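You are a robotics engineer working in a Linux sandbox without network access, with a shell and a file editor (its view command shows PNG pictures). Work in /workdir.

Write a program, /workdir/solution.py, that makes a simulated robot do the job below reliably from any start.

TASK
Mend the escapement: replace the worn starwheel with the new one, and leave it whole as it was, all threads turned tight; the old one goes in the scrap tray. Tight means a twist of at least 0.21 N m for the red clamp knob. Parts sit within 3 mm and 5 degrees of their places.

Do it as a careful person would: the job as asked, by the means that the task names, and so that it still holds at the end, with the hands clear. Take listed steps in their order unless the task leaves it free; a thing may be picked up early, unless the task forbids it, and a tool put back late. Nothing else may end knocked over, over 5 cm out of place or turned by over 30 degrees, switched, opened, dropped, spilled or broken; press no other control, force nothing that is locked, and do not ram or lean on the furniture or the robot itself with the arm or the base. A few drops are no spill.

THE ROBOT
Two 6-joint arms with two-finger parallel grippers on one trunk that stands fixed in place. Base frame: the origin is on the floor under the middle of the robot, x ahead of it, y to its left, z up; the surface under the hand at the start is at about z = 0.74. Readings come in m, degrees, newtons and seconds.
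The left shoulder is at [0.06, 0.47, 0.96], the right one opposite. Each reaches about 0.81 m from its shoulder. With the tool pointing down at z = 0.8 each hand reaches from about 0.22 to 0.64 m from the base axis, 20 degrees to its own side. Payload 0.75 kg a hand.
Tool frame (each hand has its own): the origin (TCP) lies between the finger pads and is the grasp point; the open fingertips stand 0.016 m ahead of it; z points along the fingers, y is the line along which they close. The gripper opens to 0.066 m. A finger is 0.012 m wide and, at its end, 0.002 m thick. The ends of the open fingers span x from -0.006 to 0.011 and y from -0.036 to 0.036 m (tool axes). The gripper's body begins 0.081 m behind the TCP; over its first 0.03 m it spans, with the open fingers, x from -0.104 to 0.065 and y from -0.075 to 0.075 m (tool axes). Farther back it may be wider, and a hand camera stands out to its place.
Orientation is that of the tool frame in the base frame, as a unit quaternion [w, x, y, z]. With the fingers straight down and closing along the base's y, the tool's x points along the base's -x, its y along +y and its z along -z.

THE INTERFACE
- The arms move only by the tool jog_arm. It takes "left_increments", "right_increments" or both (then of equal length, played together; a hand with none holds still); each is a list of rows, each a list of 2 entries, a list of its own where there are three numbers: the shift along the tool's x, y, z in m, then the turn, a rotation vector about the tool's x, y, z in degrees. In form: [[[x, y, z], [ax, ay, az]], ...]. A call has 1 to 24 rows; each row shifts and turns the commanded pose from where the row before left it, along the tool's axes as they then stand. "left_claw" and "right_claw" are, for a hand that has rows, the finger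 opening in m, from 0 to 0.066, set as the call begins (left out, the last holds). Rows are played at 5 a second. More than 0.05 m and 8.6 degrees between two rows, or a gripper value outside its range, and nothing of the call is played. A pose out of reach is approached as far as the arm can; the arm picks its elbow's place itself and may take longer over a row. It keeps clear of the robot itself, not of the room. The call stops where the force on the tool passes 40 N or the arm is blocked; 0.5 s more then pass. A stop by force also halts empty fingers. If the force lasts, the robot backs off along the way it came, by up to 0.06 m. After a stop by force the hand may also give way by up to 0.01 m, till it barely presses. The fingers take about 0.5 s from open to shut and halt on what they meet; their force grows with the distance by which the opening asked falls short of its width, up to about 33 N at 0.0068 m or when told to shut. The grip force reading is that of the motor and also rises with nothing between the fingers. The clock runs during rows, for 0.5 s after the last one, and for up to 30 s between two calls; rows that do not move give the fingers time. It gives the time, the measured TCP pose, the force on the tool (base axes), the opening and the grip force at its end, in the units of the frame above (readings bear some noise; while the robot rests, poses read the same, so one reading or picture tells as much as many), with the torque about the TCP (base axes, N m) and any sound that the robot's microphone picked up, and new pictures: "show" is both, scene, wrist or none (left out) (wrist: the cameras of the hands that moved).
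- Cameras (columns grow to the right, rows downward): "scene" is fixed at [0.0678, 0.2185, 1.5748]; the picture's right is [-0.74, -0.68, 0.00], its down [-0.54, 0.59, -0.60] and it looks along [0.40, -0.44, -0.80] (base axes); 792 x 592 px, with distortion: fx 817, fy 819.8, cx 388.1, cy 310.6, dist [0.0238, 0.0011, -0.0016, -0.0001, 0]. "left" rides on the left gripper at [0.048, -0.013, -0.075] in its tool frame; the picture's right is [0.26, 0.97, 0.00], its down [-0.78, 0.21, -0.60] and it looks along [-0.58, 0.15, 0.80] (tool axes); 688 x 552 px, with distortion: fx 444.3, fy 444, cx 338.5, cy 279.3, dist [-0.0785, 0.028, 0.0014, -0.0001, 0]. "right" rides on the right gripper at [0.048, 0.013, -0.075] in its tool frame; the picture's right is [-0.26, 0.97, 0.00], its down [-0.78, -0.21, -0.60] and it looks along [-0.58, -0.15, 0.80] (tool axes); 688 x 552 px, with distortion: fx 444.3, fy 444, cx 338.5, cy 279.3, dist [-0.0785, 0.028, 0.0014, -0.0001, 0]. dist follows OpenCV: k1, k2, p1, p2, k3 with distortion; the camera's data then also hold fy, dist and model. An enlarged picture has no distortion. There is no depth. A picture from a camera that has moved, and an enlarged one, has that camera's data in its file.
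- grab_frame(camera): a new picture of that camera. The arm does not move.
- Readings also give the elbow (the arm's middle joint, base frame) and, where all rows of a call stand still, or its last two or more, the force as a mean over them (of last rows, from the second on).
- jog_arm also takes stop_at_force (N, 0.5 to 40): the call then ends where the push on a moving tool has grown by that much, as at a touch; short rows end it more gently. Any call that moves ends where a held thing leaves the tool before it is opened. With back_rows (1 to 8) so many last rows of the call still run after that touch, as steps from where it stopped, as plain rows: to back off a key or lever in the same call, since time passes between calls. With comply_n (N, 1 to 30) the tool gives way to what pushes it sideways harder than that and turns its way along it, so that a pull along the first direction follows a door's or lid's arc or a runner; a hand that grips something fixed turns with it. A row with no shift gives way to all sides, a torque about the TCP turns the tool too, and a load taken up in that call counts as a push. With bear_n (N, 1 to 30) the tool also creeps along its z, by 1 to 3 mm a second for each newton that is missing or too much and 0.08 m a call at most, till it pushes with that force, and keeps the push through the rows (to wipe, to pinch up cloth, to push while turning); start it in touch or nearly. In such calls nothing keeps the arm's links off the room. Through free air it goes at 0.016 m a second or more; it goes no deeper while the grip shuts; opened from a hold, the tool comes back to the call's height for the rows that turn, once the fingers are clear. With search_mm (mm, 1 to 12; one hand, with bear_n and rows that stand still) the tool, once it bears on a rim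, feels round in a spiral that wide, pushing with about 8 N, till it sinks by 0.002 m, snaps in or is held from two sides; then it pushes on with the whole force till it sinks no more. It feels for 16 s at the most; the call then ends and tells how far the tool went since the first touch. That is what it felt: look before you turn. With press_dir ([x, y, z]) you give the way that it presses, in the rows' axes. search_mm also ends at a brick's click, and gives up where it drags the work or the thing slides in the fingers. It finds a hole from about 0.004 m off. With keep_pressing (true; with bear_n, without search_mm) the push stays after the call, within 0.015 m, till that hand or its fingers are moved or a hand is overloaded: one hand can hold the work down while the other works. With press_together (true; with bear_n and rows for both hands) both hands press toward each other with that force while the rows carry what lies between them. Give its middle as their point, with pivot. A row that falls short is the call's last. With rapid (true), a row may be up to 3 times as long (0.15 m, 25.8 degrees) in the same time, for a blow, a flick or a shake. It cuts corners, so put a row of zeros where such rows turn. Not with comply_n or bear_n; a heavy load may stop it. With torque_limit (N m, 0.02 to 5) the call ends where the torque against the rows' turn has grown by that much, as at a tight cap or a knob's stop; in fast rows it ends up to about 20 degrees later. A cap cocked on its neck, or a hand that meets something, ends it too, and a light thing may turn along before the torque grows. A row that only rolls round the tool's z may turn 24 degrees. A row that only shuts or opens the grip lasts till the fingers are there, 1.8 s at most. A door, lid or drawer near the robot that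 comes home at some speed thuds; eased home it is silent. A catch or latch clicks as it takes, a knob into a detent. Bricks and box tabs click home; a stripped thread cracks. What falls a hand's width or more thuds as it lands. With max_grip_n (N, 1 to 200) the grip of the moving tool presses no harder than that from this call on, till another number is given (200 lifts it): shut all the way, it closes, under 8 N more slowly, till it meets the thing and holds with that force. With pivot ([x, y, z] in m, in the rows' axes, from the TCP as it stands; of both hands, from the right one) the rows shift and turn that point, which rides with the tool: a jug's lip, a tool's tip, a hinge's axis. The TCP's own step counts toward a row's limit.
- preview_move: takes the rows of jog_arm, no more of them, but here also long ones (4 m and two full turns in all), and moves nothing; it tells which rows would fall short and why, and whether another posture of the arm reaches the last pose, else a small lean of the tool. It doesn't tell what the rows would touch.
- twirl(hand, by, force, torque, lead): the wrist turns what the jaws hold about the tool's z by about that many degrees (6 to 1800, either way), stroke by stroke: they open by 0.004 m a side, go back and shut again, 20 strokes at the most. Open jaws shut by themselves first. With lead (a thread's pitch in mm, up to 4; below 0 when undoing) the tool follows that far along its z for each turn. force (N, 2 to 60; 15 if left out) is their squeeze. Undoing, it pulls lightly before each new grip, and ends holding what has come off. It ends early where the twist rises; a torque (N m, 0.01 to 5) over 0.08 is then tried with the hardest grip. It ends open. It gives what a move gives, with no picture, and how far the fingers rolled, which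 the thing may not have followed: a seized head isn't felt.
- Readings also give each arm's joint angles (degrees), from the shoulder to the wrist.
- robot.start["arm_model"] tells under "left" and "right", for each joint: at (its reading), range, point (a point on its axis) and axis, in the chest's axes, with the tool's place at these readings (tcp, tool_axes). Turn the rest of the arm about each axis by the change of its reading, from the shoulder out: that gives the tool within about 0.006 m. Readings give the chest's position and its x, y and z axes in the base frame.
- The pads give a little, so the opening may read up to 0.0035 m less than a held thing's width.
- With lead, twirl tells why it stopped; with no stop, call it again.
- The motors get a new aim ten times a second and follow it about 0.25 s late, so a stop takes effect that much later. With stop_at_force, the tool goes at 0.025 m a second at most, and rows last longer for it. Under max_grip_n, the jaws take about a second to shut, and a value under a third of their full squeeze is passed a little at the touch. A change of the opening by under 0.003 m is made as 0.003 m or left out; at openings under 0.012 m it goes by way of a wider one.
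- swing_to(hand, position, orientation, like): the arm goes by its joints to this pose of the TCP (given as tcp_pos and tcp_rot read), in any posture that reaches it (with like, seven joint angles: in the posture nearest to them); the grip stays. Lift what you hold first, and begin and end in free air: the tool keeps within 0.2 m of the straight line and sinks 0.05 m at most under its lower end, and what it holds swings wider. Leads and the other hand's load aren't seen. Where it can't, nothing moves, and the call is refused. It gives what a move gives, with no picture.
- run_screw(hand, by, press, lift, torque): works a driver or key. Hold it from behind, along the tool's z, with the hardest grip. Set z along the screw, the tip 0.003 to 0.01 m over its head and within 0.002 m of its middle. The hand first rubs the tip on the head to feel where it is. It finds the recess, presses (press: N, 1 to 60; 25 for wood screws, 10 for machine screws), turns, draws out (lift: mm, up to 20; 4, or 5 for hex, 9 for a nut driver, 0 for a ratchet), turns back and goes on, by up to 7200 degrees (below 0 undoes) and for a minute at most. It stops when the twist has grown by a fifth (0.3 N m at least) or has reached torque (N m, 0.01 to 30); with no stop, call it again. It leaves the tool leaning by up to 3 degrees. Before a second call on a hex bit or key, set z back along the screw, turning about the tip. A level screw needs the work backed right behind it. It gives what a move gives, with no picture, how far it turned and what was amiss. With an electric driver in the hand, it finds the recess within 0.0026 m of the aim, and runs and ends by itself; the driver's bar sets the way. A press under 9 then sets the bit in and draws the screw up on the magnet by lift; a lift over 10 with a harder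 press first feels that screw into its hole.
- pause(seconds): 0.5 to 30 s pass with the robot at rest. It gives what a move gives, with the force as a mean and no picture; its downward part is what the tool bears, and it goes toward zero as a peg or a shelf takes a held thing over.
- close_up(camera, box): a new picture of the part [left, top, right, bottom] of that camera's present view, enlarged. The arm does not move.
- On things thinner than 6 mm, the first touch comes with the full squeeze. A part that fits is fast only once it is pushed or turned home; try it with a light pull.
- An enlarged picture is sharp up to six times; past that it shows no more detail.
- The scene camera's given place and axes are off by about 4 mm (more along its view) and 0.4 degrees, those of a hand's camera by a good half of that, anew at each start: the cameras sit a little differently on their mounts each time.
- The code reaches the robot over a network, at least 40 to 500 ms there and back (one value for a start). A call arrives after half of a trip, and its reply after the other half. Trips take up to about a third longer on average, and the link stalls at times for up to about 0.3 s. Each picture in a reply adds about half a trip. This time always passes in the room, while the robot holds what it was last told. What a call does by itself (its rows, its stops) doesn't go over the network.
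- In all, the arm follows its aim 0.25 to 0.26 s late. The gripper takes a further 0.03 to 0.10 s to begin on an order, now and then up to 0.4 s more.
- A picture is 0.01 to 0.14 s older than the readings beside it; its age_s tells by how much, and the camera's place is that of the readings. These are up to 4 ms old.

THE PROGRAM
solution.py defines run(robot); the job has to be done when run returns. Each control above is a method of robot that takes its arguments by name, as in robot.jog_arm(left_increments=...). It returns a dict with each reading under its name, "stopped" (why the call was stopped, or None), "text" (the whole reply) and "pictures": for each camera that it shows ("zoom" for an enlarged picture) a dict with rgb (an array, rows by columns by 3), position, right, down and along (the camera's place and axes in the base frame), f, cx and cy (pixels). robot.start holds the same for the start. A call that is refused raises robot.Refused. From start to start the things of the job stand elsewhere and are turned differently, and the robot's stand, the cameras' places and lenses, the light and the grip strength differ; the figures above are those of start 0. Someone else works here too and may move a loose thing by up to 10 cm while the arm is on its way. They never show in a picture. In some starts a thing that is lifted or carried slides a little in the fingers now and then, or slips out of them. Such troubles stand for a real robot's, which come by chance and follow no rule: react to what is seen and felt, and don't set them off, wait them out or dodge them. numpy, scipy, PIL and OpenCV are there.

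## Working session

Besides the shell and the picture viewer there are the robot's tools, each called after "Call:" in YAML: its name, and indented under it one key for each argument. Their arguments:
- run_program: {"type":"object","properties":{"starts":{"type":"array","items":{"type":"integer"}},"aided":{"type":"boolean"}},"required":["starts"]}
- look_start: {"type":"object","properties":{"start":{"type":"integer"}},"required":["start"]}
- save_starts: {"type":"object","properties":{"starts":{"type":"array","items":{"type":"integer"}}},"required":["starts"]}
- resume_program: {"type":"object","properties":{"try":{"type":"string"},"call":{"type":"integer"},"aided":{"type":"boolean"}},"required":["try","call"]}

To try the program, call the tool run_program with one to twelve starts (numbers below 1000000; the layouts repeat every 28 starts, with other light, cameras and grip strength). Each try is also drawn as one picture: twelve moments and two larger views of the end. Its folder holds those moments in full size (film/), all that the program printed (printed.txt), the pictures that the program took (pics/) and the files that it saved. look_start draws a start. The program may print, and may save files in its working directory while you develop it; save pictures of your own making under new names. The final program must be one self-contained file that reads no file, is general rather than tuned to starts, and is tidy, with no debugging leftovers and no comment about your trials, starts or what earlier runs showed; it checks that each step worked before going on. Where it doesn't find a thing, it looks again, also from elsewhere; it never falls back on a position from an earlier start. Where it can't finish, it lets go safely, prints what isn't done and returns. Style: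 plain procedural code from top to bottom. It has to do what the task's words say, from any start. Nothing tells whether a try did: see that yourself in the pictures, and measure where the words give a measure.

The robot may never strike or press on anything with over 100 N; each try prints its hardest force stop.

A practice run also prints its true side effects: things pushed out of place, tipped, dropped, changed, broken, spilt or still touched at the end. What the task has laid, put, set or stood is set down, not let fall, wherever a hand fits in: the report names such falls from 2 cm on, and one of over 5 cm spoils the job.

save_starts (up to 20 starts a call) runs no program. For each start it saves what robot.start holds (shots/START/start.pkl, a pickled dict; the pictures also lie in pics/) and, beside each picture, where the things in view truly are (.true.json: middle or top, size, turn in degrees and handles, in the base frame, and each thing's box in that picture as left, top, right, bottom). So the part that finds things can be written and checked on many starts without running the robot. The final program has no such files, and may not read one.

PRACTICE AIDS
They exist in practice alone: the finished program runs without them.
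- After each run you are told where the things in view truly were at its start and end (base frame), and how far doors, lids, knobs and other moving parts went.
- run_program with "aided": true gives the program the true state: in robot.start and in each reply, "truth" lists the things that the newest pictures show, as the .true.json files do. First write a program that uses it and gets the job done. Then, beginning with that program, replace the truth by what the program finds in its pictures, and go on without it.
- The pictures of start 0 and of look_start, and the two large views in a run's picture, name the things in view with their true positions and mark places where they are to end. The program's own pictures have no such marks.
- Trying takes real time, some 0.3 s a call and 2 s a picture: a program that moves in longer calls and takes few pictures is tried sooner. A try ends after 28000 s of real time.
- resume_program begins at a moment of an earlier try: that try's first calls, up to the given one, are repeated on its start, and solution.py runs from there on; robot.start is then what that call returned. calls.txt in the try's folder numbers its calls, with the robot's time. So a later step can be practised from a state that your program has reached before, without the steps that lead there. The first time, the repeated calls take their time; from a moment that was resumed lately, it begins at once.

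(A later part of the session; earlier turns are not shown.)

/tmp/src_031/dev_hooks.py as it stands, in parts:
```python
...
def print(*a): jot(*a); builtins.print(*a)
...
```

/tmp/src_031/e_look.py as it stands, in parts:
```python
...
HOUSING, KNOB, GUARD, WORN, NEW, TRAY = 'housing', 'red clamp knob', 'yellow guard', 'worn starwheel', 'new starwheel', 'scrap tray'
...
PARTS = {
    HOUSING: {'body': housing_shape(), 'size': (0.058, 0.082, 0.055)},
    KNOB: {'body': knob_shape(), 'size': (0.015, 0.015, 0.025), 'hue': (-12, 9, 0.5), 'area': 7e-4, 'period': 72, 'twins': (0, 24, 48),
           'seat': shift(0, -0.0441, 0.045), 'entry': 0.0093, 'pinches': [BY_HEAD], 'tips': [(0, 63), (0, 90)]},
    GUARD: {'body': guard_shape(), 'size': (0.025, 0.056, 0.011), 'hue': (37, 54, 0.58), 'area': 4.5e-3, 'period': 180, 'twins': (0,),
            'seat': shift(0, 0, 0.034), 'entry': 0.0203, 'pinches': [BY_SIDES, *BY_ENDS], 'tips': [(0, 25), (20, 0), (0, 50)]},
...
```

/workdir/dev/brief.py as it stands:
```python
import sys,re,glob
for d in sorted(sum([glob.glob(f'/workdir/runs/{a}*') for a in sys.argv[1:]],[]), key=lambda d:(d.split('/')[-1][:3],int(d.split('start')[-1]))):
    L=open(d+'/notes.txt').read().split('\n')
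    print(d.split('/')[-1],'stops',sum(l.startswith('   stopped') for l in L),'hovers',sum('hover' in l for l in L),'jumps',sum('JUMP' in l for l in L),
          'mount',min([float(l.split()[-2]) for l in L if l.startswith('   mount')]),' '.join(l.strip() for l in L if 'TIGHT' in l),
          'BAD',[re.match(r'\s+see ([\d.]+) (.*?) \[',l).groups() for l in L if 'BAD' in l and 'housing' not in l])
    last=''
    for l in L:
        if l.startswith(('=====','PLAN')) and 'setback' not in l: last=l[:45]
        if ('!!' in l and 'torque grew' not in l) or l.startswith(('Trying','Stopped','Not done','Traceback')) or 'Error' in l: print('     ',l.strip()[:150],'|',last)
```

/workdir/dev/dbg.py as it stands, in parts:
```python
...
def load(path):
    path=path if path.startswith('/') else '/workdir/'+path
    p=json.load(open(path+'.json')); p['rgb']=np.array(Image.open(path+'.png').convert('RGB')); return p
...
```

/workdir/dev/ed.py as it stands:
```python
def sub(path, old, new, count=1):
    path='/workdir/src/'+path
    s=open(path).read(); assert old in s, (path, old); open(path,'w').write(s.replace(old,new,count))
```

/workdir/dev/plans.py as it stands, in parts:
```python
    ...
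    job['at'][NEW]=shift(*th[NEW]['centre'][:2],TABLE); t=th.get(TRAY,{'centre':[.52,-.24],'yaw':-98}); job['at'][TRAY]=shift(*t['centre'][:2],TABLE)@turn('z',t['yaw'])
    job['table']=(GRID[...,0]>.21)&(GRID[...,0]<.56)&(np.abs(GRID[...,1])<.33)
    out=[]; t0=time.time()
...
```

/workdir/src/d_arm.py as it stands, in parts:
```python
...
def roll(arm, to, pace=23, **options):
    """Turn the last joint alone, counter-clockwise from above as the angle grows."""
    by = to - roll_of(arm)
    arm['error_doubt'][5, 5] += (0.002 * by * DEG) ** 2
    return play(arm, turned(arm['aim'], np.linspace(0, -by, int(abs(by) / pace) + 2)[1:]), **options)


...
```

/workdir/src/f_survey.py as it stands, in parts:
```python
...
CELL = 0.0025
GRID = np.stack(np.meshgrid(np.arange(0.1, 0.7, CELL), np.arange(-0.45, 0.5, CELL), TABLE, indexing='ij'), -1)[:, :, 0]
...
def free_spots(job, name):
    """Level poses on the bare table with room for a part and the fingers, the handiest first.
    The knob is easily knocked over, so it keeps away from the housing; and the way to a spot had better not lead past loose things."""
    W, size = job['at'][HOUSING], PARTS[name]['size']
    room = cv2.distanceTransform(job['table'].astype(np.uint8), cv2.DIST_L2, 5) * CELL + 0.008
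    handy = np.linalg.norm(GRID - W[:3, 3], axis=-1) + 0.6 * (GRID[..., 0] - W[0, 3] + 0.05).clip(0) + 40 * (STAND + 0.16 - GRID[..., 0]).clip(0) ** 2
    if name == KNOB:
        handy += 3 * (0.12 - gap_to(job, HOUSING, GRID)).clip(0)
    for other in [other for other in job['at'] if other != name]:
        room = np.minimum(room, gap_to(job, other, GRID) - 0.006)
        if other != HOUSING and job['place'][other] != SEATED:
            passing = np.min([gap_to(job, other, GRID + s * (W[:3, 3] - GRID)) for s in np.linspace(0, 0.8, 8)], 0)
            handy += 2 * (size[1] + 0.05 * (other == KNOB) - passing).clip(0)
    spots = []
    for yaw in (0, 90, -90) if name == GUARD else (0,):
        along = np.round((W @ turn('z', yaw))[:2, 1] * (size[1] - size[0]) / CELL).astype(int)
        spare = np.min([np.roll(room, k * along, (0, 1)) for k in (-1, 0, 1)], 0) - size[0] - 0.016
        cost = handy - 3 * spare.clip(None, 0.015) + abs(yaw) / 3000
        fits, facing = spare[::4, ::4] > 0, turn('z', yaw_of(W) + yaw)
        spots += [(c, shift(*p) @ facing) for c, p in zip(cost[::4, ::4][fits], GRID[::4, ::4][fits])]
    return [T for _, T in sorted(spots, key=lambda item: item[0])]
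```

View /workdir/start0/pics/000_scene.png

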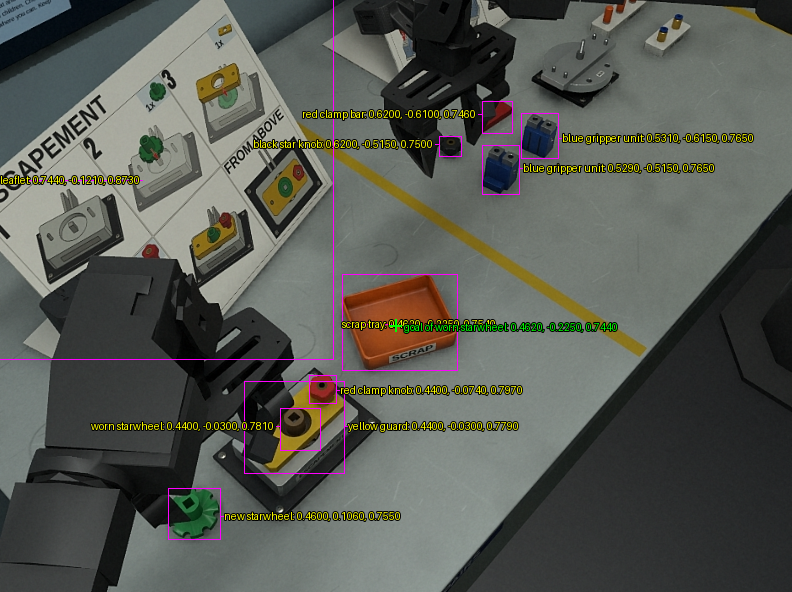

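```bash
cd /workdir && cat dev/lay.py dev/all.py; python - <<'E'
import json,glob
for s in range(28):
    th={}
    for f in glob.glob(f'/workdir/shots/{s}/**/*.true.json',recursive=True):
        d=json.load(open(f))
        for t in (d['things'] if isinstance(d,dict) and 'things' in d else d):
            th[t['name']]=t
    if s==0: print(list(th)); print(th[[k for k in th if 'leaf' in k or 'easel' in k or 'manual' in k][0]])
    def c(t): return t.get('centre') or t.get('top') or t.get('middle')
    print(s,' | '.join(f"{k[:7]} {c(t)[0]*100:.0f},{c(t)[1]*100:.0f},{t.get('yaw',0):.0f}" for k,t in th.items() if k not in('red clamp knob','worn starwheel')))
E
```

```text
import json,glob
def layout(s):
    th={}
    for cam in ('scene','left','right'):
        for t in json.load(open(f'/workdir/shots/{s}/pics/000_{cam}.true.json'))['things']:
            th.setdefault(t['name'],t)
    return th
import glob as _g
for _f in sorted(_g.glob('/workdir/src/[a-z]_*.py')): exec(compile(open(_f).read(),_f,'exec'))
exec(open("/workdir/src/dev_hooks.py").read()); print=builtins.print; exec(open('/workdir/dev/dbg.py').read())
['new starwheel', 'yellow guard', 'red clamp knob', 'worn starwheel', 'scrap', 'scrap tray', 'blue gripper unit', 'black star knob', 'leaflet', 'red clamp bar']
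{'name': 'leaflet', 'centre': [0.744, -0.121, 0.873], 'size': [0.42, 0.193, 0.265], 'yaw': -76.0, 'tilt': 0, 'foot_top_z': [0.74, 1.005], 'box': [-19, 296, 251, 568]}
0 new sta 46,11,-98 | yellow  44,-3,-90 | scrap 46,-22,-118 | scrap t 46,-22,-118 | blue gr 53,-62,-82 | black s 62,-52,-90 | leaflet 74,-12,-76 | red cla 62,-61,-95
1 new sta 23,18,125 | yellow  39,2,-90 | scrap 46,-19,-111 | scrap t 46,-19,-111 | leaflet 68,-14,-91
2 new sta 47,9,-20 | yellow  44,-8,-90 | scrap 50,-32,-129 | scrap t 50,-32,-129
3 new sta 23,6,-160 | yellow  39,-3,-90 | scrap 37,-21,-108 | scrap t 37,-21,-108 | blue gr 48,-52,98 | black s 57,-52,-90
4 new sta 41,9,-76 | yellow  39,-8,-90 | scrap 38,-27,-62 | scrap t 38,-27,-62 | leaflet 69,-14,-92 | blue gr 48,-56,98
5 new sta 38,17,128 | yellow  44,2,-90 | scrap 50,-17,-82 | scrap t 50,-17,-82
6 new sta 28,8,-25 | yellow  44,2,-90 | scrap 52,-19,-79 | scrap t 52,-19,-79 | leaflet 73,-14,-100 | blue gr 53,-46,98 | black s 62,-46,-90
7 new sta 28,15,-173 | yellow  39,2,-90 | scrap 42,-20,155 | scrap t 42,-20,155 | leaflet 63,-2,-95
8 new sta 46,29,156 | yellow  49,12,-90 | scrap 56,-12,-83 | scrap t 56,-12,-83 | blue gr 58,-36,98
9 new sta 40,26,-126 | yellow  39,12,-90 | scrap 51,-7,-92 | scrap t 51,-7,-92 | leaflet 69,-1,-86 | blue gr 48,-36,98 | black s 57,-36,-90
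10 new sta 40,20,132 | yellow  39,2,-90 | scrap 44,-21,-63 | scrap t 44,-21,-63 | leaflet 69,4,-97
11 new sta 45,12,-143 | yellow  44,-3,-90 | scrap 43,-22,-120 | scrap t 43,-22,-120
12 new sta 30,-10,-138 | yellow  39,2,-90 | scrap 49,-16,-91 | scrap t 49,-16,-91 | leaflet 71,-2,-84
13 new sta 38,28,-41 | yellow  49,12,-90 | scrap 55,-10,-84 | scrap t 55,-10,-84
14 new sta 31,10,-126 | yellow  39,2,-90 | scrap 52,-15,-72 | scrap t 52,-15,-72
15 new sta 40,31,50 | yellow  39,12,-90 | scrap 40,-8,10 | scrap t 40,-8,10 | leaflet 67,5,-81 | blue gr 48,-36,98
16 new sta 51,25,35 | yellow  44,7,-90 | scrap 50,-16,-78 | scrap t 50,-16,-78 | blue gr 53,-42,98
17 new sta 29,-5,155 | yellow  34,7,-90 | scrap 45,-10,-62 | scrap t 45,-10,-62
18 new sta 28,-2,-132 | yellow  44,-8,-90 | scrap 52,-27,-111 | scrap t 52,-27,-111
19 new sta 38,10,65 | yellow  44,-3,-90 | scrap 47,-22,-66 | scrap t 47,-22,-66
20 new sta 48,13,-14 | yellow  44,-3,-90 | scrap 43,-25,-94 | scrap t 43,-25,-94 | leaflet 76,-5,-106 | blue gr 53,-52,98
21 new sta 27,12,-83 | yellow  44,2,-90 | scrap 42,-21,-50 | scrap t 42,-21,-50 | leaflet 75,-3,-104
22 new sta 30,14,-74 | yellow  44,-3,-90 | scrap 52,-25,-99
23 new sta 28,15,157 | yellow  44,12,-90 | scrap 46,-8,-122 | scrap t 46,-8,-122 | blue gr 53,-36,98
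24 new sta 43,12,150 | yellow  34,-3,-90 | scrap 34,-26,-65 | scrap t 34,-26,-65 | leaflet 66,-16,-100 | blue gr 43,-52,98
25 new sta 25,11,-126 | yellow  34,2,-90 | scrap 43,-18,-80 | scrap t 43,-18,-80 | leaflet 65,-10,-101 | blue gr 43,-46,98
26 new sta 36,15,87 | yellow  34,-3,-90 | scrap 37,-22,-77 | scrap t 37,-22,-77 | leaflet 63,-18,-82
27 new sta 55,6,156 | yellow  44,-3,-90 | scrap 50,-21,-61 | scrap t 50,-21,-61
```

```bash
cd /workdir && python - <<'E'
exec(open('dev/ed.py').read())
sub('f_survey.py', '''    The knob is easily knocked over, so it keeps away from the housing; and the way to a spot had better not lead past loose things."""
    W, size = job['at'][HOUSING], PARTS[name]['size']
    room = cv2.distanceTransform(job['table'].astype(np.uint8), cv2.DIST_L2, 5) * CELL + 0.008
''', '''    Behind the housing stands the tall leaflet, so there the hand's body needs room as well. The knob is easily knocked over,
    so it keeps away from the housing; and the way to a spot had better not lead past loose things."""
    W, size = job['at'][HOUSING], PARTS[name]['size']
    room = cv2.distanceTransform(job['table'].astype(np.uint8), cv2.DIST_L2, 5) * CELL + 0.008
    room = np.where(GRID[..., 0] > W[0, 3] + 0.05, np.minimum(room, np.roll(room, -round(0.06 / CELL), 0)), room)
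''')
E
sed -i 's/(GRID\[...,0\]<.56)/(GRID[...,0]<job["at"][HOUSING][0,3]+.18)/' dev/plans.py
(for g in "0 1 2 3 4 5 6" "7 8 9 10 11 12 13" "14 15 16 17 18 19 20" "21 22 23 24 25 26 27"; do python dev/plans.py $g > /tmp/pl_${g%% *}.txt 2>&1 & done; wait); cat /tmp/pl_0.txt /tmp/pl_7.txt /tmp/pl_14.txt /tmp/pl_21.txt | sed -E 's/ [0-9]{3},[0-9]{3}//g'; python dev/build.py
```

```text
0 red>tab R45/0 @33,-22 | yel>tab R90/0 @32,-3 | wor>tra R45/5 | new>hou L-45/15 | yel>hou R90/0 | red>hou R45/0 4s
1 red>tab R60/0 @34,-18 | yel>tab L-90/0 @34,20 | wor>tra R60/5 | new>hou L0/0 | yel>hou L-90/0 | red>hou R45/0 3s
2 red>tab R45/0 @39,-28 | yel>tab R90/0 @32,-8 | wor>tra R45/0 | new>tab L-45/0 @38,7 | new>hou R60/15 | yel>hou R90/0 | red>hou R30/0 6s
3 red>tab R45/0 @47,-23 | yel>tab R90/0 @28,-4 | wor>tra R60/0 | new>hou R0/0 | yel>hou R90/0 | red>hou R30/0 6s
4 red>tab R45/0 @28,-27 | yel>tab R90/0 @28,-8 | wor>tra R45/0 | new>tab L-45/0 @34,7 | new>hou R60/10 | yel>hou R90/0 | red>hou R45/0 5s
5 red>tab R45/0 @39,-18 | yel>tab L-90/0 @32,2 | wor>tra R45/15 | new>hou L-45/5 | yel>hou L-90/0 | red>hou R45/0 2s
6 red>tab R45/0 @39,-18 | yel>tab L-90/0 @32,-4 | wor>tra R45/15 | new>hou L-45/5 | yel>hou L-90/0 | red>hou R45/0 2s
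7 red>tab R60/0 @30,-18 | yel>tab L-90/0 @37,20 | wor>tra R60/5 | new>hou L-60/0 | yel>hou L-90/0 | red>hou R45/0 4s
8 red>tab L-45/0 @31,12 | yel>tab L-90/0 @37,1 | wor>tab L-45/0 @29,0 | wor>tra R60/10 | new>hou L-30/0 | yel>hou L-90/0 | red>hou L-60/0 27s
9 red>tab L-45/0 @30,-6 | yel>tab L-90/0 @28,12 | wor>tab L-45/10 @39,-3 | wor>tra R60/10 | new>hou L-45/0 | yel>hou L-90/0 | red>hou L-60/0 2s
10 red>tab R60/0 @31,-18 | yel>tab L-90/0 @31,19 | wor>tra R60/5 | new>hou L-45/0 | yel>hou L-90/0 | red>hou R45/0 1s
11 red>tab R45/0 @32,-21 | yel>tab R90/0 @32,-3 | wor>tra R45/5 | new>hou L-45/15 | yel>hou R90/0 | red>hou R45/0 1s
12 red>tab R60/0 @34,-18 | yel>tab L-90/0 @34,20 | wor>tra R60/5 | new>hou R60/5 | yel>hou L-90/0 | red>hou R45/0 1s
13 red>tab L-45/0 @31,12 | yel>tab L-90/0 @37,1 | wor>tab L-45/0 @29,0 | wor>tra R60/15 | new>hou L-30/0 | yel>hou L-90/0 | red>hou L-60/0 11s
14 red>tab R60/0 @34,-18 | yel>tab L-90/0 @39,17 | wor>tra R60/5 | new>hou L-60/0 | yel>hou L0/0 | red>hou R45/0 4s
15 red>tab L-45/0 @32,29 | yel>tab L-90/0 @28,12 | wor>tab L-45/0 @29,0 | wor>tra R60/0 | new>hou L-45/0 | yel>hou L-90/0 | red>hou L-30/0 6s
16 red>tab L-45/0 @39,27 | yel>tab L-90/0 @32,7 | wor>tab L-45/5 @33,-5 | wor>tra R60/0 | new>hou L-45/0 | yel>hou L-90/0 | red>hou L-30/0 6s
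17 red>tab L-60/0 @32,27 | yel>tab L-90/0 @42,23 | wor>tra R60/10 | new>hou L-60/0 | yel>hou L-90/0 | red>hou L-45/0 3s
18 red>tab R45/0 @39,-28 | yel>tab R90/0 @32,-13 | wor>tra R45/0 | new>hou R45/0 | yel>hou R90/0 | red>hou R30/0 3s
19 red>tab R45/0 @36,-23 | yel>tab R90/0 @32,-3 | wor>tra R45/5 | new>hou L-45/15 | yel>hou R90/0 | red>hou R45/0 3s
20 red>tab R45/0 @33,-22 | yel>tab R90/0 @32,-3 | wor>tra R45/5 | new>hou L-45/15 | yel>hou R90/0 | red>hou R45/0 2s
21 red>tab R45/0 @30,-15 | yel>tab L-90/0 @32,1 | wor>tra R45/15 | new>hou L-30/5 | yel>hou L-90/0 | red>hou R60/0 4s
22 red>tab R45/0 @39,-23 | yel>tab R90/0 @32,-3 | wor>tra R45/5 | new>hou L-60/15 | yel>hou R90/0 | red>hou R30/0 4s
23 red>tab L-45/0 @31,29 | yel>tab L-90/0 @32,4 | wor>tab L-45/10 @33,-8 | wor>tra R60/0 | new>hou L-45/0 | yel>hou L-90/0 | red>hou L-30/0 13s
24 red>tab R60/0 @43,-23 | yel>tab L-90/0 @32,15 | wor>tra R60/0 | new>hou L-45/0 | yel>hou L-90/0 | red>hou R30/0 4s
25 red>tab L-60/0 @32,22 | yel>tab R90/0 @31,-16 | wor>tra R60/0 | new>hou L0/0 | yel>hou R90/0 | red>hou L-45/0 2s
26 red>tab R60/0 @28,-23 | yel>tab L-90/0 @28,13 | wor>tra R60/0 | new>hou L-60/0 | yel>hou L-90/0 | red>hou R45/0 2s
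27 red>tab R45/0 @39,-23 | yel>tab R90/0 @32,-3 | wor>tra R45/5 | new>hou L-45/15 | yel>hou R90/0 | red>hou R30/0 1s
1471 lines
```

Call:
run_program:
  starts: [112,113,114,115,116,117,118,119,120,121,122,123]
  aided: true

```text
start 112: the program ran to its end; ended at 693 s after 359 calls; force stops 0; side effects: none; picture: runs/032_start112/film.png
truly, at the start (base frame, m): new starwheel middle [0.46, 0.106, 0.755], turned -98.0 degrees; yellow guard middle [0.44, -0.03, 0.779], turned -90.0 degrees; red clamp knob middle [0.44, -0.074, 0.797], turned -90.0 degrees; worn starwheel middle [0.44, -0.03, 0.781], turned -90.0 degrees; scrap top [0.462, -0.225, 0.744], turned -118.0 degrees; scrap tray middle [0.462, -0.225, 0.754], turned -118.0 degrees; leaflet middle [0.744, -0.121, 0.873], turned -76.0 degrees; blue gripper unit middle [0.529, -0.515, 0.765], turned 98.0 degrees
truly, at the end (base frame, m): new starwheel middle [0.44, -0.03, 0.781], turned -90.0 degrees; yellow guard middle [0.441, -0.03, 0.779], turned -90.0 degrees; red clamp knob middle [0.44, -0.074, 0.797], turned -59.0 degrees; worn starwheel middle [0.463, -0.223, 0.759], turned -103.0 degrees; scrap top [0.462, -0.225, 0.744], turned -118.0 degrees; scrap tray middle [0.462, -0.225, 0.754], turned -118.0 degrees; blue gripper unit middle [0.529, -0.515, 0.765], turned 98.0 degrees
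Trying again: the yellow guard is not where it was.
The red clamp knob was turned tight with 0.41 N m.
The escapement is mended.

start 113: the program ran to its end; ended at 648 s after 334 calls; force stops 0; side effects: none; picture: runs/032_start113/film.png
truly, at the start (base frame, m): new starwheel middle [0.228, 0.185, 0.755], turned 125.0 degrees; yellow guard middle [0.39, 0.02, 0.779], turned -90.0 degrees; red clamp knob middle [0.39, -0.024, 0.797], turned -90.0 degrees; worn starwheel middle [0.39, 0.02, 0.781], turned -90.0 degrees; scrap top [0.462, -0.189, 0.744], turned -111.0 degrees; scrap tray middle [0.462, -0.189, 0.754], turned -111.0 degrees; leaflet middle [0.683, -0.144, 0.873], turned -91.0 degrees; blue gripper unit middle [0.479, -0.465, 0.765], turned 98.0 degrees
truly, at the end (base frame, m): new starwheel middle [0.39, 0.02, 0.781], turned 90.0 degrees; yellow guard middle [0.39, 0.02, 0.779], turned -90.0 degrees; red clamp knob middle [0.39, -0.024, 0.797], turned -58.0 degrees; worn starwheel middle [0.462, -0.188, 0.759], turned -111.0 degrees; scrap top [0.462, -0.188, 0.744], turned -111.0 degrees; blue gripper unit middle [0.479, -0.465, 0.765], turned 98.0 degrees; scrap tray middle [0.462, -0.188, 0.754], turned -111.0 degrees; blue gripper unit middle [0.481, -0.565, 0.765], turned -82.0 degrees; black star knob middle [0.57, -0.465, 0.75], turned -90.0 degrees
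The red clamp knob was turned tight with 0.40 N m.
The escapement is mended.

start 114: the program ran to its end; ended at 597 s after 351 calls; force stops 0; side effects: none; picture: runs/032_start114/film.png
truly, at the start (base frame, m): new starwheel middle [0.47, 0.09, 0.755], turned -20.0 degrees; yellow guard middle [0.44, -0.08, 0.779], turned -90.0 degrees; red clamp knob middle [0.44, -0.124, 0.797], turned -90.0 degrees; worn starwheel middle [0.44, -0.08, 0.781], turned -90.0 degrees; scrap top [0.496, -0.322, 0.744], turned -129.0 degrees; scrap tray middle [0.496, -0.322, 0.754], turned -129.0 degrees
truly, at the end (base frame, m): new starwheel middle [0.44, -0.08, 0.781], turned -90.0 degrees; yellow guard middle [0.44, -0.08, 0.779], turned -90.0 degrees; red clamp knob middle [0.44, -0.124, 0.797], turned -52.0 degrees; worn starwheel middle [0.499, -0.322, 0.759], turned -113.0 degrees; scrap top [0.497, -0.322, 0.744], turned -129.0 degrees; scrap tray middle [0.497, -0.322, 0.754], turned -129.0 degrees; blue gripper unit middle [0.529, -0.565, 0.765], turned 98.0 degrees
The red clamp knob was turned tight with 0.43 N m.
The escapement is mended.

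start 115: the program ran to its end; ended at 633 s after 316 calls; force stops 0; side effects: none; picture: runs/032_start115/film.png
truly, at the start (base frame, m): new starwheel middle [0.234, 0.065, 0.755], turned -160.0 degrees; yellow guard middle [0.39, -0.03, 0.779], turned -90.0 degrees; red clamp knob middle [0.39, -0.074, 0.797], turned -90.0 degrees; worn starwheel middle [0.39, -0.03, 0.781], turned -90.0 degrees; scrap top [0.374, -0.21, 0.744], turned -108.0 degrees; scrap tray middle [0.374, -0.21, 0.754], turned -108.0 degrees
truly, at the end (base frame, m): new starwheel middle [0.39, -0.03, 0.781], turned -90.0 degrees; yellow guard middle [0.39, -0.03, 0.779], turned -90.0 degrees; red clamp knob middle [0.39, -0.074, 0.797], turned -46.0 degrees; worn starwheel middle [0.374, -0.209, 0.759], turned -108.0 degrees; scrap top [0.374, -0.21, 0.744], turned -108.0 degrees; scrap tray middle [0.374, -0.21, 0.754], turned -108.0 degrees; blue gripper unit middle [0.479, -0.515, 0.765], turned 98.0 degrees; blue gripper unit middle [0.481, -0.616, 0.765], turned -82.0 degrees; black star knob middle [0.57, -0.515, 0.75], turned -90.0 degrees
The red clamp knob was turned tight with 0.39 N m.
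The escapement is mended.

start 116: the program ran to its end; ended at 695 s after 360 calls; force stops 0; side effects: none; picture: runs/032_start116/film.png
truly, at the start (base frame, m): new starwheel middle [0.408, 0.091, 0.755], turned -76.0 degrees; yellow guard middle [0.39, -0.08, 0.779], turned -90.0 degrees; red clamp knob middle [0.39, -0.124, 0.797], turned -90.0 degrees; worn starwheel middle [0.39, -0.08, 0.781], turned -90.0 degrees; scrap top [0.381, -0.271, 0.744], turned -62.0 degrees; scrap tray middle [0.381, -0.271, 0.754], turned -62.0 degrees; blue gripper unit middle [0.479, -0.565, 0.765], turned 98.0 degrees; leaflet middle [0.694, -0.14, 0.873], turned -92.0 degrees; black star knob middle [0.57, -0.565, 0.75], turned -90.0 degrees
truly, at the end (base frame, m): new starwheel middle [0.39, -0.08, 0.781], turned -90.0 degrees; yellow guard middle [0.391, -0.08, 0.779], turned -90.0 degrees; red clamp knob middle [0.39, -0.124, 0.797], turned -67.0 degrees; worn starwheel middle [0.384, -0.27, 0.759], turned -107.0 degrees; scrap top [0.381, -0.271, 0.744], turned -62.0 degrees; scrap tray middle [0.381, -0.271, 0.754], turned -62.0 degrees; blue gripper unit middle [0.479, -0.565, 0.765], turned 98.0 degrees
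The red clamp knob was turned tight with 0.39 N m.
The escapement is mended.

start 117: the program ran to its end; ended at 776 s after 370 calls; force stops 0; side effects: none; picture: runs/032_start117/film.png
truly, at the start (base frame, m): new starwheel middle [0.385, 0.174, 0.755], turned 128.0 degrees; yellow guard middle [0.44, 0.02, 0.779], turned -90.0 degrees; red clamp knob middle [0.44, -0.024, 0.797], turned -90.0 degrees; worn starwheel middle [0.44, 0.02, 0.781], turned -90.0 degrees; scrap top [0.497, -0.174, 0.744], turned -82.0 degrees; scrap tray middle [0.497, -0.174, 0.754], turned -82.0 degrees
truly, at the end (base frame, m): new starwheel middle [0.44, 0.02, 0.781], turned 90.0 degrees; yellow guard middle [0.44, 0.02, 0.779], turned -90.0 degrees; red clamp knob middle [0.44, -0.024, 0.797], turned -77.0 degrees; worn starwheel middle [0.498, -0.173, 0.759], turned -98.0 degrees; scrap top [0.497, -0.174, 0.744], turned -82.0 degrees; blue gripper unit middle [0.529, -0.465, 0.765], turned 98.0 degrees; scrap tray middle [0.497, -0.174, 0.754], turned -82.0 degrees
Trying again: the yellow guard is not where it was.
The red clamp knob was turned tight with 0.40 N m.
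The escapement is mended.

start 118: the program ran to its end; ended at 588 s after 322 calls; force stops 0; side effects: none; picture: runs/032_start118/film.png
truly, at the start (base frame, m): new starwheel middle [0.279, 0.078, 0.755], turned -25.0 degrees; yellow guard middle [0.44, 0.02, 0.779], turned -90.0 degrees; red clamp knob middle [0.44, -0.024, 0.797], turned -90.0 degrees; worn starwheel middle [0.44, 0.02, 0.781], turned -90.0 degrees; scrap top [0.516, -0.191, 0.744], turned -79.0 degrees; scrap tray middle [0.516, -0.191, 0.754], turned -79.0 degrees
truly, at the end (base frame, m): new starwheel middle [0.44, 0.02, 0.781], turned 1.0 degrees; yellow guard middle [0.44, 0.02, 0.779], turned -90.0 degrees; red clamp knob middle [0.44, -0.024, 0.797], turned -61.0 degrees; worn starwheel middle [0.522, -0.189, 0.759], turned -109.0 degrees; scrap top [0.516, -0.191, 0.744], turned -79.0 degrees; blue gripper unit middle [0.529, -0.465, 0.765], turned 98.0 degrees; scrap tray middle [0.516, -0.191, 0.754], turned -79.0 degrees; blue gripper unit middle [0.531, -0.565, 0.765], turned -82.0 degrees
The red clamp knob was turned tight with 0.39 N m.
The escapement is mended.

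start 119: the program ran to its end; ended at 577 s after 324 calls; force stops 0; side effects: none; picture: runs/032_start119/film.png
truly, at the start (base frame, m): new starwheel middle [0.277, 0.152, 0.755], turned -173.0 degrees; yellow guard middle [0.39, 0.02, 0.779], turned -90.0 degrees; red clamp knob middle [0.39, -0.024, 0.797], turned -90.0 degrees; worn starwheel middle [0.39, 0.02, 0.781], turned -90.0 degrees; scrap top [0.417, -0.195, 0.744], turned 155.0 degrees; scrap tray middle [0.417, -0.195, 0.754], turned 155.0 degrees; leaflet middle [0.629, -0.016, 0.873], turned -95.0 degrees
truly, at the end (base frame, m): new starwheel middle [0.39, 0.02, 0.781], turned -180.0 degrees; yellow guard middle [0.39, 0.02, 0.779], turned -90.0 degrees; red clamp knob middle [0.39, -0.024, 0.797], turned -51.0 degrees; worn starwheel middle [0.417, -0.194, 0.759], turned -114.0 degrees; scrap top [0.417, -0.195, 0.744], turned 155.0 degrees; scrap tray middle [0.417, -0.195, 0.754], turned 155.0 degrees; blue gripper unit middle [0.479, -0.465, 0.765], turned 98.0 degrees; blue gripper unit middle [0.481, -0.566, 0.765], turned -82.0 degrees; black star knob middle [0.57, -0.465, 0.75], turned -90.0 degrees
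The red clamp knob was turned tight with 0.38 N m.
The escapement is mended.

start 120: the program ran to its end; ended at 588 s after 356 calls; force stops 0; side effects: none; picture: runs/032_start120/film.png
truly, at the start (base frame, m): new starwheel middle [0.457, 0.286, 0.755], turned 156.0 degrees; yellow guard middle [0.49, 0.12, 0.779], turned -90.0 degrees; red clamp knob middle [0.49, 0.076, 0.797], turned -90.0 degrees; worn starwheel middle [0.49, 0.12, 0.781], turned -90.0 degrees; scrap top [0.556, -0.119, 0.744], turned -83.0 degrees; scrap tray middle [0.556, -0.119, 0.754], turned -83.0 degrees; blue gripper unit middle [0.579, -0.365, 0.765], turned 98.0 degrees
truly, at the end (base frame, m): new starwheel middle [0.49, 0.12, 0.781], turned 180.0 degrees; yellow guard middle [0.49, 0.12, 0.779], turned -90.0 degrees; red clamp knob middle [0.49, 0.076, 0.797], turned -66.0 degrees; worn starwheel middle [0.559, -0.117, 0.759], turned -129.0 degrees; scrap top [0.556, -0.119, 0.744], turned -83.0 degrees; blue gripper unit middle [0.581, -0.465, 0.765], turned -82.0 degrees
The red clamp knob was turned tight with 0.38 N m.
The escapement is mended.

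start 121: the program ran to its end; ended at 689 s after 356 calls; force stops 0; side effects: none; picture: runs/032_start121/film.png
truly, at the start (base frame, m): new starwheel middle [0.405, 0.264, 0.755], turned -126.0 degrees; yellow guard middle [0.39, 0.12, 0.779], turned -90.0 degrees; red clamp knob middle [0.39, 0.076, 0.797], turned -90.0 degrees; worn starwheel middle [0.39, 0.12, 0.781], turned -90.0 degrees; scrap top [0.511, -0.072, 0.744], turned -92.0 degrees; scrap tray middle [0.511, -0.072, 0.754], turned -92.0 degrees
truly, at the end (base frame, m): new starwheel middle [0.39, 0.12, 0.781], turned -180.0 degrees; yellow guard middle [0.391, 0.12, 0.779], turned -90.0 degrees; red clamp knob middle [0.39, 0.076, 0.797], turned -76.0 degrees; worn starwheel middle [0.512, -0.07, 0.759], turned -122.0 degrees; scrap top [0.511, -0.072, 0.744], turned -92.0 degrees; blue gripper unit middle [0.479, -0.365, 0.765], turned 98.0 degrees; blue gripper unit middle [0.481, -0.466, 0.765], turned -82.0 degrees; black star knob middle [0.57, -0.365, 0.75], turned -90.0 degrees; red clamp bar middle [0.57, -0.46, 0.746], turned -95.0 degrees
Trying again: the red clamp knob is not where it was.
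The red clamp knob was turned tight with 0.42 N m.
The escapement is mended.

start 122: the program ran to its end; ended at 611 s after 364 calls; force stops 0; side effects: none; picture: runs/032_start122/film.png
truly, at the start (base frame, m): new starwheel middle [0.397, 0.203, 0.755], turned 132.0 degrees; yellow guard middle [0.39, 0.02, 0.779], turned -90.0 degrees; red clamp knob middle [0.39, -0.024, 0.797], turned -90.0 degrees; worn starwheel middle [0.39, 0.02, 0.781], turned -90.0 degrees; scrap top [0.435, -0.208, 0.744], turned -63.0 degrees; scrap tray middle [0.435, -0.208, 0.754], turned -63.0 degrees; blue gripper unit middle [0.479, -0.465, 0.765], turned 98.0 degrees; leaflet middle [0.691, 0.037, 0.873], turned -97.0 degrees; black star knob middle [0.57, -0.465, 0.75], turned -90.0 degrees
truly, at the end (base frame, m): new starwheel middle [0.39, 0.02, 0.781], turned 90.0 degrees; yellow guard middle [0.39, 0.02, 0.779], turned -90.0 degrees; red clamp knob middle [0.39, -0.024, 0.797], turned -62.0 degrees; worn starwheel middle [0.438, -0.206, 0.759], turned -108.0 degrees; scrap top [0.435, -0.208, 0.744], turned -63.0 degrees; scrap tray middle [0.435, -0.208, 0.754], turned -63.0 degrees; blue gripper unit middle [0.479, -0.465, 0.765], turned 98.0 degrees; blue gripper unit middle [0.481, -0.565, 0.765], turned -82.0 degrees; black star knob middle [0.57, -0.465, 0.75], turned -90.0 degrees
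Trying again: something slipped out of the left hand.
Trying again: the yellow guard is not where it was.
The red clamp knob was turned tight with 0.41 N m.
The escapement is mended.

start 123: the program ran to its end; ended at 633 s after 342 calls; force stops 0; side effects: none; picture: runs/032_start123/film.png
truly, at the start (base frame, m): new starwheel middle [0.454, 0.121, 0.755], turned -143.0 degrees; yellow guard middle [0.44, -0.03, 0.779], turned -90.0 degrees; red clamp knob middle [0.44, -0.074, 0.797], turned -90.0 degrees; worn starwheel middle [0.44, -0.03, 0.781], turned -90.0 degrees; scrap top [0.433, -0.22, 0.744], turned -120.0 degrees; scrap tray middle [0.433, -0.22, 0.754], turned -120.0 degrees
truly, at the end (base frame, m): new starwheel middle [0.44, -0.03, 0.781], turned -180.0 degrees; yellow guard middle [0.44, -0.03, 0.779], turned -90.0 degrees; red clamp knob middle [0.44, -0.074, 0.797], turned -63.0 degrees; worn starwheel middle [0.435, -0.22, 0.759], turned -105.0 degrees; scrap top [0.433, -0.22, 0.744], turned -120.0 degrees; scrap tray middle [0.433, -0.22, 0.754], turned -120.0 degrees; blue gripper unit middle [0.529, -0.515, 0.765], turned 98.0 degrees
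The red clamp knob was turned tight with 0.39 N m.
The escapement is mended.
```

```bash
cd /workdir && python dev/brief.py 032; for s in 112 117 121 122; do echo "--- $s"; grep -E "^=====|PLAN|Trying|spot|slipped" runs/032_start$s/notes.txt | cut -c1-190 | grep -B3 -A7 -E "^Trying" | head -40; done
```

```text
032_start112 stops 3 hovers 3 jumps 2 mount 0.841 TIGHT 0.41 0.262 BAD [('409.0', 'yellow guard')]
      Trying again: the yellow guard is not where it was. | PLAN yellow guard on the housing right 90.34 
032_start113 stops 4 hovers 6 jumps 2 mount 0.896 TIGHT 0.4 0.111 BAD []
032_start114 stops 3 hovers 6 jumps 1 mount 0.792 TIGHT 0.43 0.239 BAD []
032_start115 stops 3 hovers 7 jumps 1 mount 0.874 TIGHT 0.39 0.35 BAD []
032_start116 stops 3 hovers 8 jumps 2 mount 0.847 TIGHT 0.39 0.508 BAD []
032_start117 stops 5 hovers 9 jumps 0 mount 0.86 TIGHT 0.4 -0.228 BAD [('384.6', 'yellow guard')]
      Trying again: the yellow guard is not where it was. | PLAN yellow guard on the housing left -89.968
032_start118 stops 3 hovers 4 jumps 2 mount 0.885 TIGHT 0.39 0.152 BAD []
032_start119 stops 3 hovers 5 jumps 2 mount 0.882 TIGHT 0.38 -0.097 BAD []
032_start120 stops 3 hovers 4 jumps 1 mount 0.836 TIGHT 0.38 -0.026 BAD []
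032_start121 stops 3 hovers 4 jumps 2 mount 0.816 TIGHT 0.42 -0.069 BAD [('472.5', 'red clamp knob')]
      Trying again: the red clamp knob is not where it was. | PLAN red clamp knob on the housing left -30.0
032_start122 stops 3 hovers 4 jumps 1 mount 0.895 TIGHT 0.41 0.013 BAD [('345.1', 'yellow guard')]
      !! 321.0 left stopped in row 3 (left hand): the held thing left the tool; the commanded pose is now the measured one [] | ===== yellow guard held call 194 housing:390,
      Trying again: something slipped out of the left hand. | ===== yellow guard held call 194 housing:390,
      Trying again: the yellow guard is not where it was. | PLAN yellow guard on the housing left -76.329
032_start123 stops 4 hovers 9 jumps 2 mount 0.838 TIGHT 0.39 0.067 BAD []
--- 112
   spot yellow guard (0, 0) [329.8  -41.76 738.27  -0.27  -0.17   0.28] 0.99 264
   spot yellow guard (0, 0) [ 485.85 -415.29  752.77    0.27   -1.21   90.27] 0.204 89
PLAN yellow guard on the housing right 90.34 0 0 1.0 [450.53 -39.   774.     0.     0.    -0.15]
Trying again: the yellow guard is not where it was.
===== setback call 214 housing:451,-39,740,-0 scrap:470,-235,740,61 red:343,-228,740,70 yellow:329,-41,740,0 worn:473,-232,744,-13 new:451,-38,766,90
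   spot yellow guard (0, 0) [351.28  12.82 731.71   5.15  -5.54   3.44] 0.563 137
   spot yellow guard (0, 25) [ 352.57   13.04  731.06   20.42    8.02 -176.64] 0.544 158
   spot yellow guard (20, 0) [ 351.34   12.69  731.72    9.94    7.86 -176.26] 0.568 146
   spot yellow guard (0, 50) [ 352.58   13.03  731.17   21.07    8.14 -176.62] 0.529 155
   spot yellow guard (0, 0) [347.13   7.69 740.49  -0.06   0.3    1.18] 0.956 219
===== recovered call 225 housing:451,-39,740,-0 scrap:470,-235,740,61 red:343,-228,740,70 yellow:347,8,740,1 worn:473,-232,744,-13 new:451,-38,766,90
--- 117
   spot red clamp knob (0, 0) [717.02 124.91 738.46  -0.01  -0.39  20.01] 0.373 50
   spot yellow guard (0, 0) [321.54  19.72 739.32  -0.44   0.13   0.27] 0.922 212
PLAN yellow guard on the housing left -89.968 0 0 1.0 [439.72  21.53 774.     0.     0.     0.03]
Trying again: the yellow guard is not where it was.
===== setback call 184 housing:440,22,740,0 scrap:496,-173,740,98 red:389,-180,740,57 yellow:321,20,740,0 worn:498,-171,744,-8 new:440,21,766,90
   spot yellow guard (0, 0) [322.34  76.3  737.63  -1.25  -4.03  -1.01] 0.84 142
   spot yellow guard (0, 0) [ 436.48 -327.46  733.78    3.8    -6.18   94.77] 0.291 61
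   spot yellow guard (0, 25) [322.59  76.29 737.09  -7.71   2.05 178.77] 0.828 141
   spot yellow guard (0, 25) [ 401.45 -339.12  736.59   18.08   20.01  -92.23] 0.517 136
   spot yellow guard (20, 0) [320.85  76.59 740.6    0.06   0.77  -0.79] 0.853 143
   spot yellow guard (20, 0) [ 409.13 -336.38  737.78   24.08   -1.87   10.88] 0.481 162
--- 121
   spot scrap tray (0, 0) [528.38 -76.74 744.39  -0.75   0.12  88.75] 0.878 166
   spot red clamp knob (0, 0) [686.87  94.43 736.61   0.28   0.08  37.02] 0.473 62
PLAN red clamp knob on the housing left -30.0 0 0 0.0 [406.31  71.13 785.     0.     0.     0.37]
Trying again: the red clamp knob is not where it was.
===== setback call 250 housing:406,115,740,0 scrap:527,-76,740,89 red:329,310,740,15 worn:529,-73,744,-31 new:406,115,766,1 yellow:407,115,774,0
   spot red clamp knob (0, 0) [379.85 300.12 740.88  -0.37  -2.16  17.39] 0.983 118
===== recovered call 258 housing:406,115,740,0 scrap:527,-76,740,89 red:380,300,740,17 worn:529,-73,744,-31 new:406,115,766,1 yellow:407,115,774,0
   spot scrap tray (0, 0) [528.35 -76.72 744.43  -0.73   0.12  88.77] 0.878 166
   spot red clamp knob (0, 0) [686.73  94.59 736.84   0.29   0.08  37.17] 0.466 61
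PLAN red clamp knob on the housing left 0.0 0 0 0.9 [406.31  71.13 785.     0.     0.     0.37]
===== red clamp knob held call 273 housing:406,115,740,0 scrap:527,-76,740,89 worn:529,-73,744,-31 new:406,115,766,1 yellow:407,115,774,0
--- 122
   spot yellow guard (0, 0) [686.17 -60.46 760.67  -1.03  -0.5   15.17] 0.117 57
PLAN yellow guard on the housing left -89.917 0 0 0.8 [390.14  13.98 774.     0.     0.    -0.  ]
===== yellow guard held call 194 housing:390,14,740,-0 scrap:434,-215,740,117 red:311,-189,740,-15 worn:438,-212,744,-18 new:390,14,766,0
Trying again: something slipped out of the left hand.
===== setback call 195 housing:390,14,740,-0 scrap:434,-215,740,117 red:311,-189,740,-15 worn:438,-212,744,-18 new:390,14,766,0
   spot yellow guard (0, 0) [275.79   8.36 740.    -0.19   1.03  13.67] 0.971 260
   spot yellow guard (0, 0) [ 414.84 -322.94  738.48    2.76   -3.17   91.74] 0.296 67
===== recovered call 205 housing:390,14,740,-0 scrap:434,-215,740,117 red:311,-189,740,-15 worn:438,-212,744,-18 new:390,14,766,0 yellow:276,8,740,14
   spot scrap tray (0, 0) [ 434.91 -212.91  743.26    0.47    0.27  116.42] 0.746 141
   spot red clamp knob (0, 0) [688.21 -71.98 734.66   0.8    0.86   0.6 ] 0.4 54
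   spot red clamp knob (0, 0) [ 573.02 -549.58  734.8     0.11    0.19   44.2 ] 0.409 54
--
   spot yellow guard (0, 0) [ 631.17 -157.12  742.55   -0.82   -0.61  174.25] 0.35 110
   spot yellow guard (0, 0) [686.48 -60.65 760.62  -1.07  -0.63  15.32] 0.117 54
PLAN yellow guard on the housing left -76.329 0 0 0.6 [390.14  13.98 774.     0.     0.    -0.  ]
Trying again: the yellow guard is not where it was.
===== setback call 210 housing:390,14,740,-0 scrap:434,-215,740,117 red:311,-189,740,-15 worn:438,-212,744,-18 new:390,14,766,0 yellow:276,8,740,14
   spot yellow guard (0, 0) [275.78 100.93 737.65   2.42  -5.14  14.28] 0.895 88
   spot yellow guard (0, 0) [ 400.05 -325.75  738.32    4.09   -6.31   94.57] 0.311 71
   spot yellow guard (0, 25) [ 275.72  100.94  737.92    8.13    4.42 -165.31] 0.884 87
   spot yellow guard (0, 25) [ 315.52 -350.24  735.63   17.87   20.08  -93.31] 0.526 120
   spot yellow guard (20, 0) [275.29 100.99 738.96   4.26  -4.78  14.79] 0.86 85
   spot yellow guard (20, 0) [ 353.97 -338.54  740.57   23.96   -1.27    8.11] 0.585 100
```

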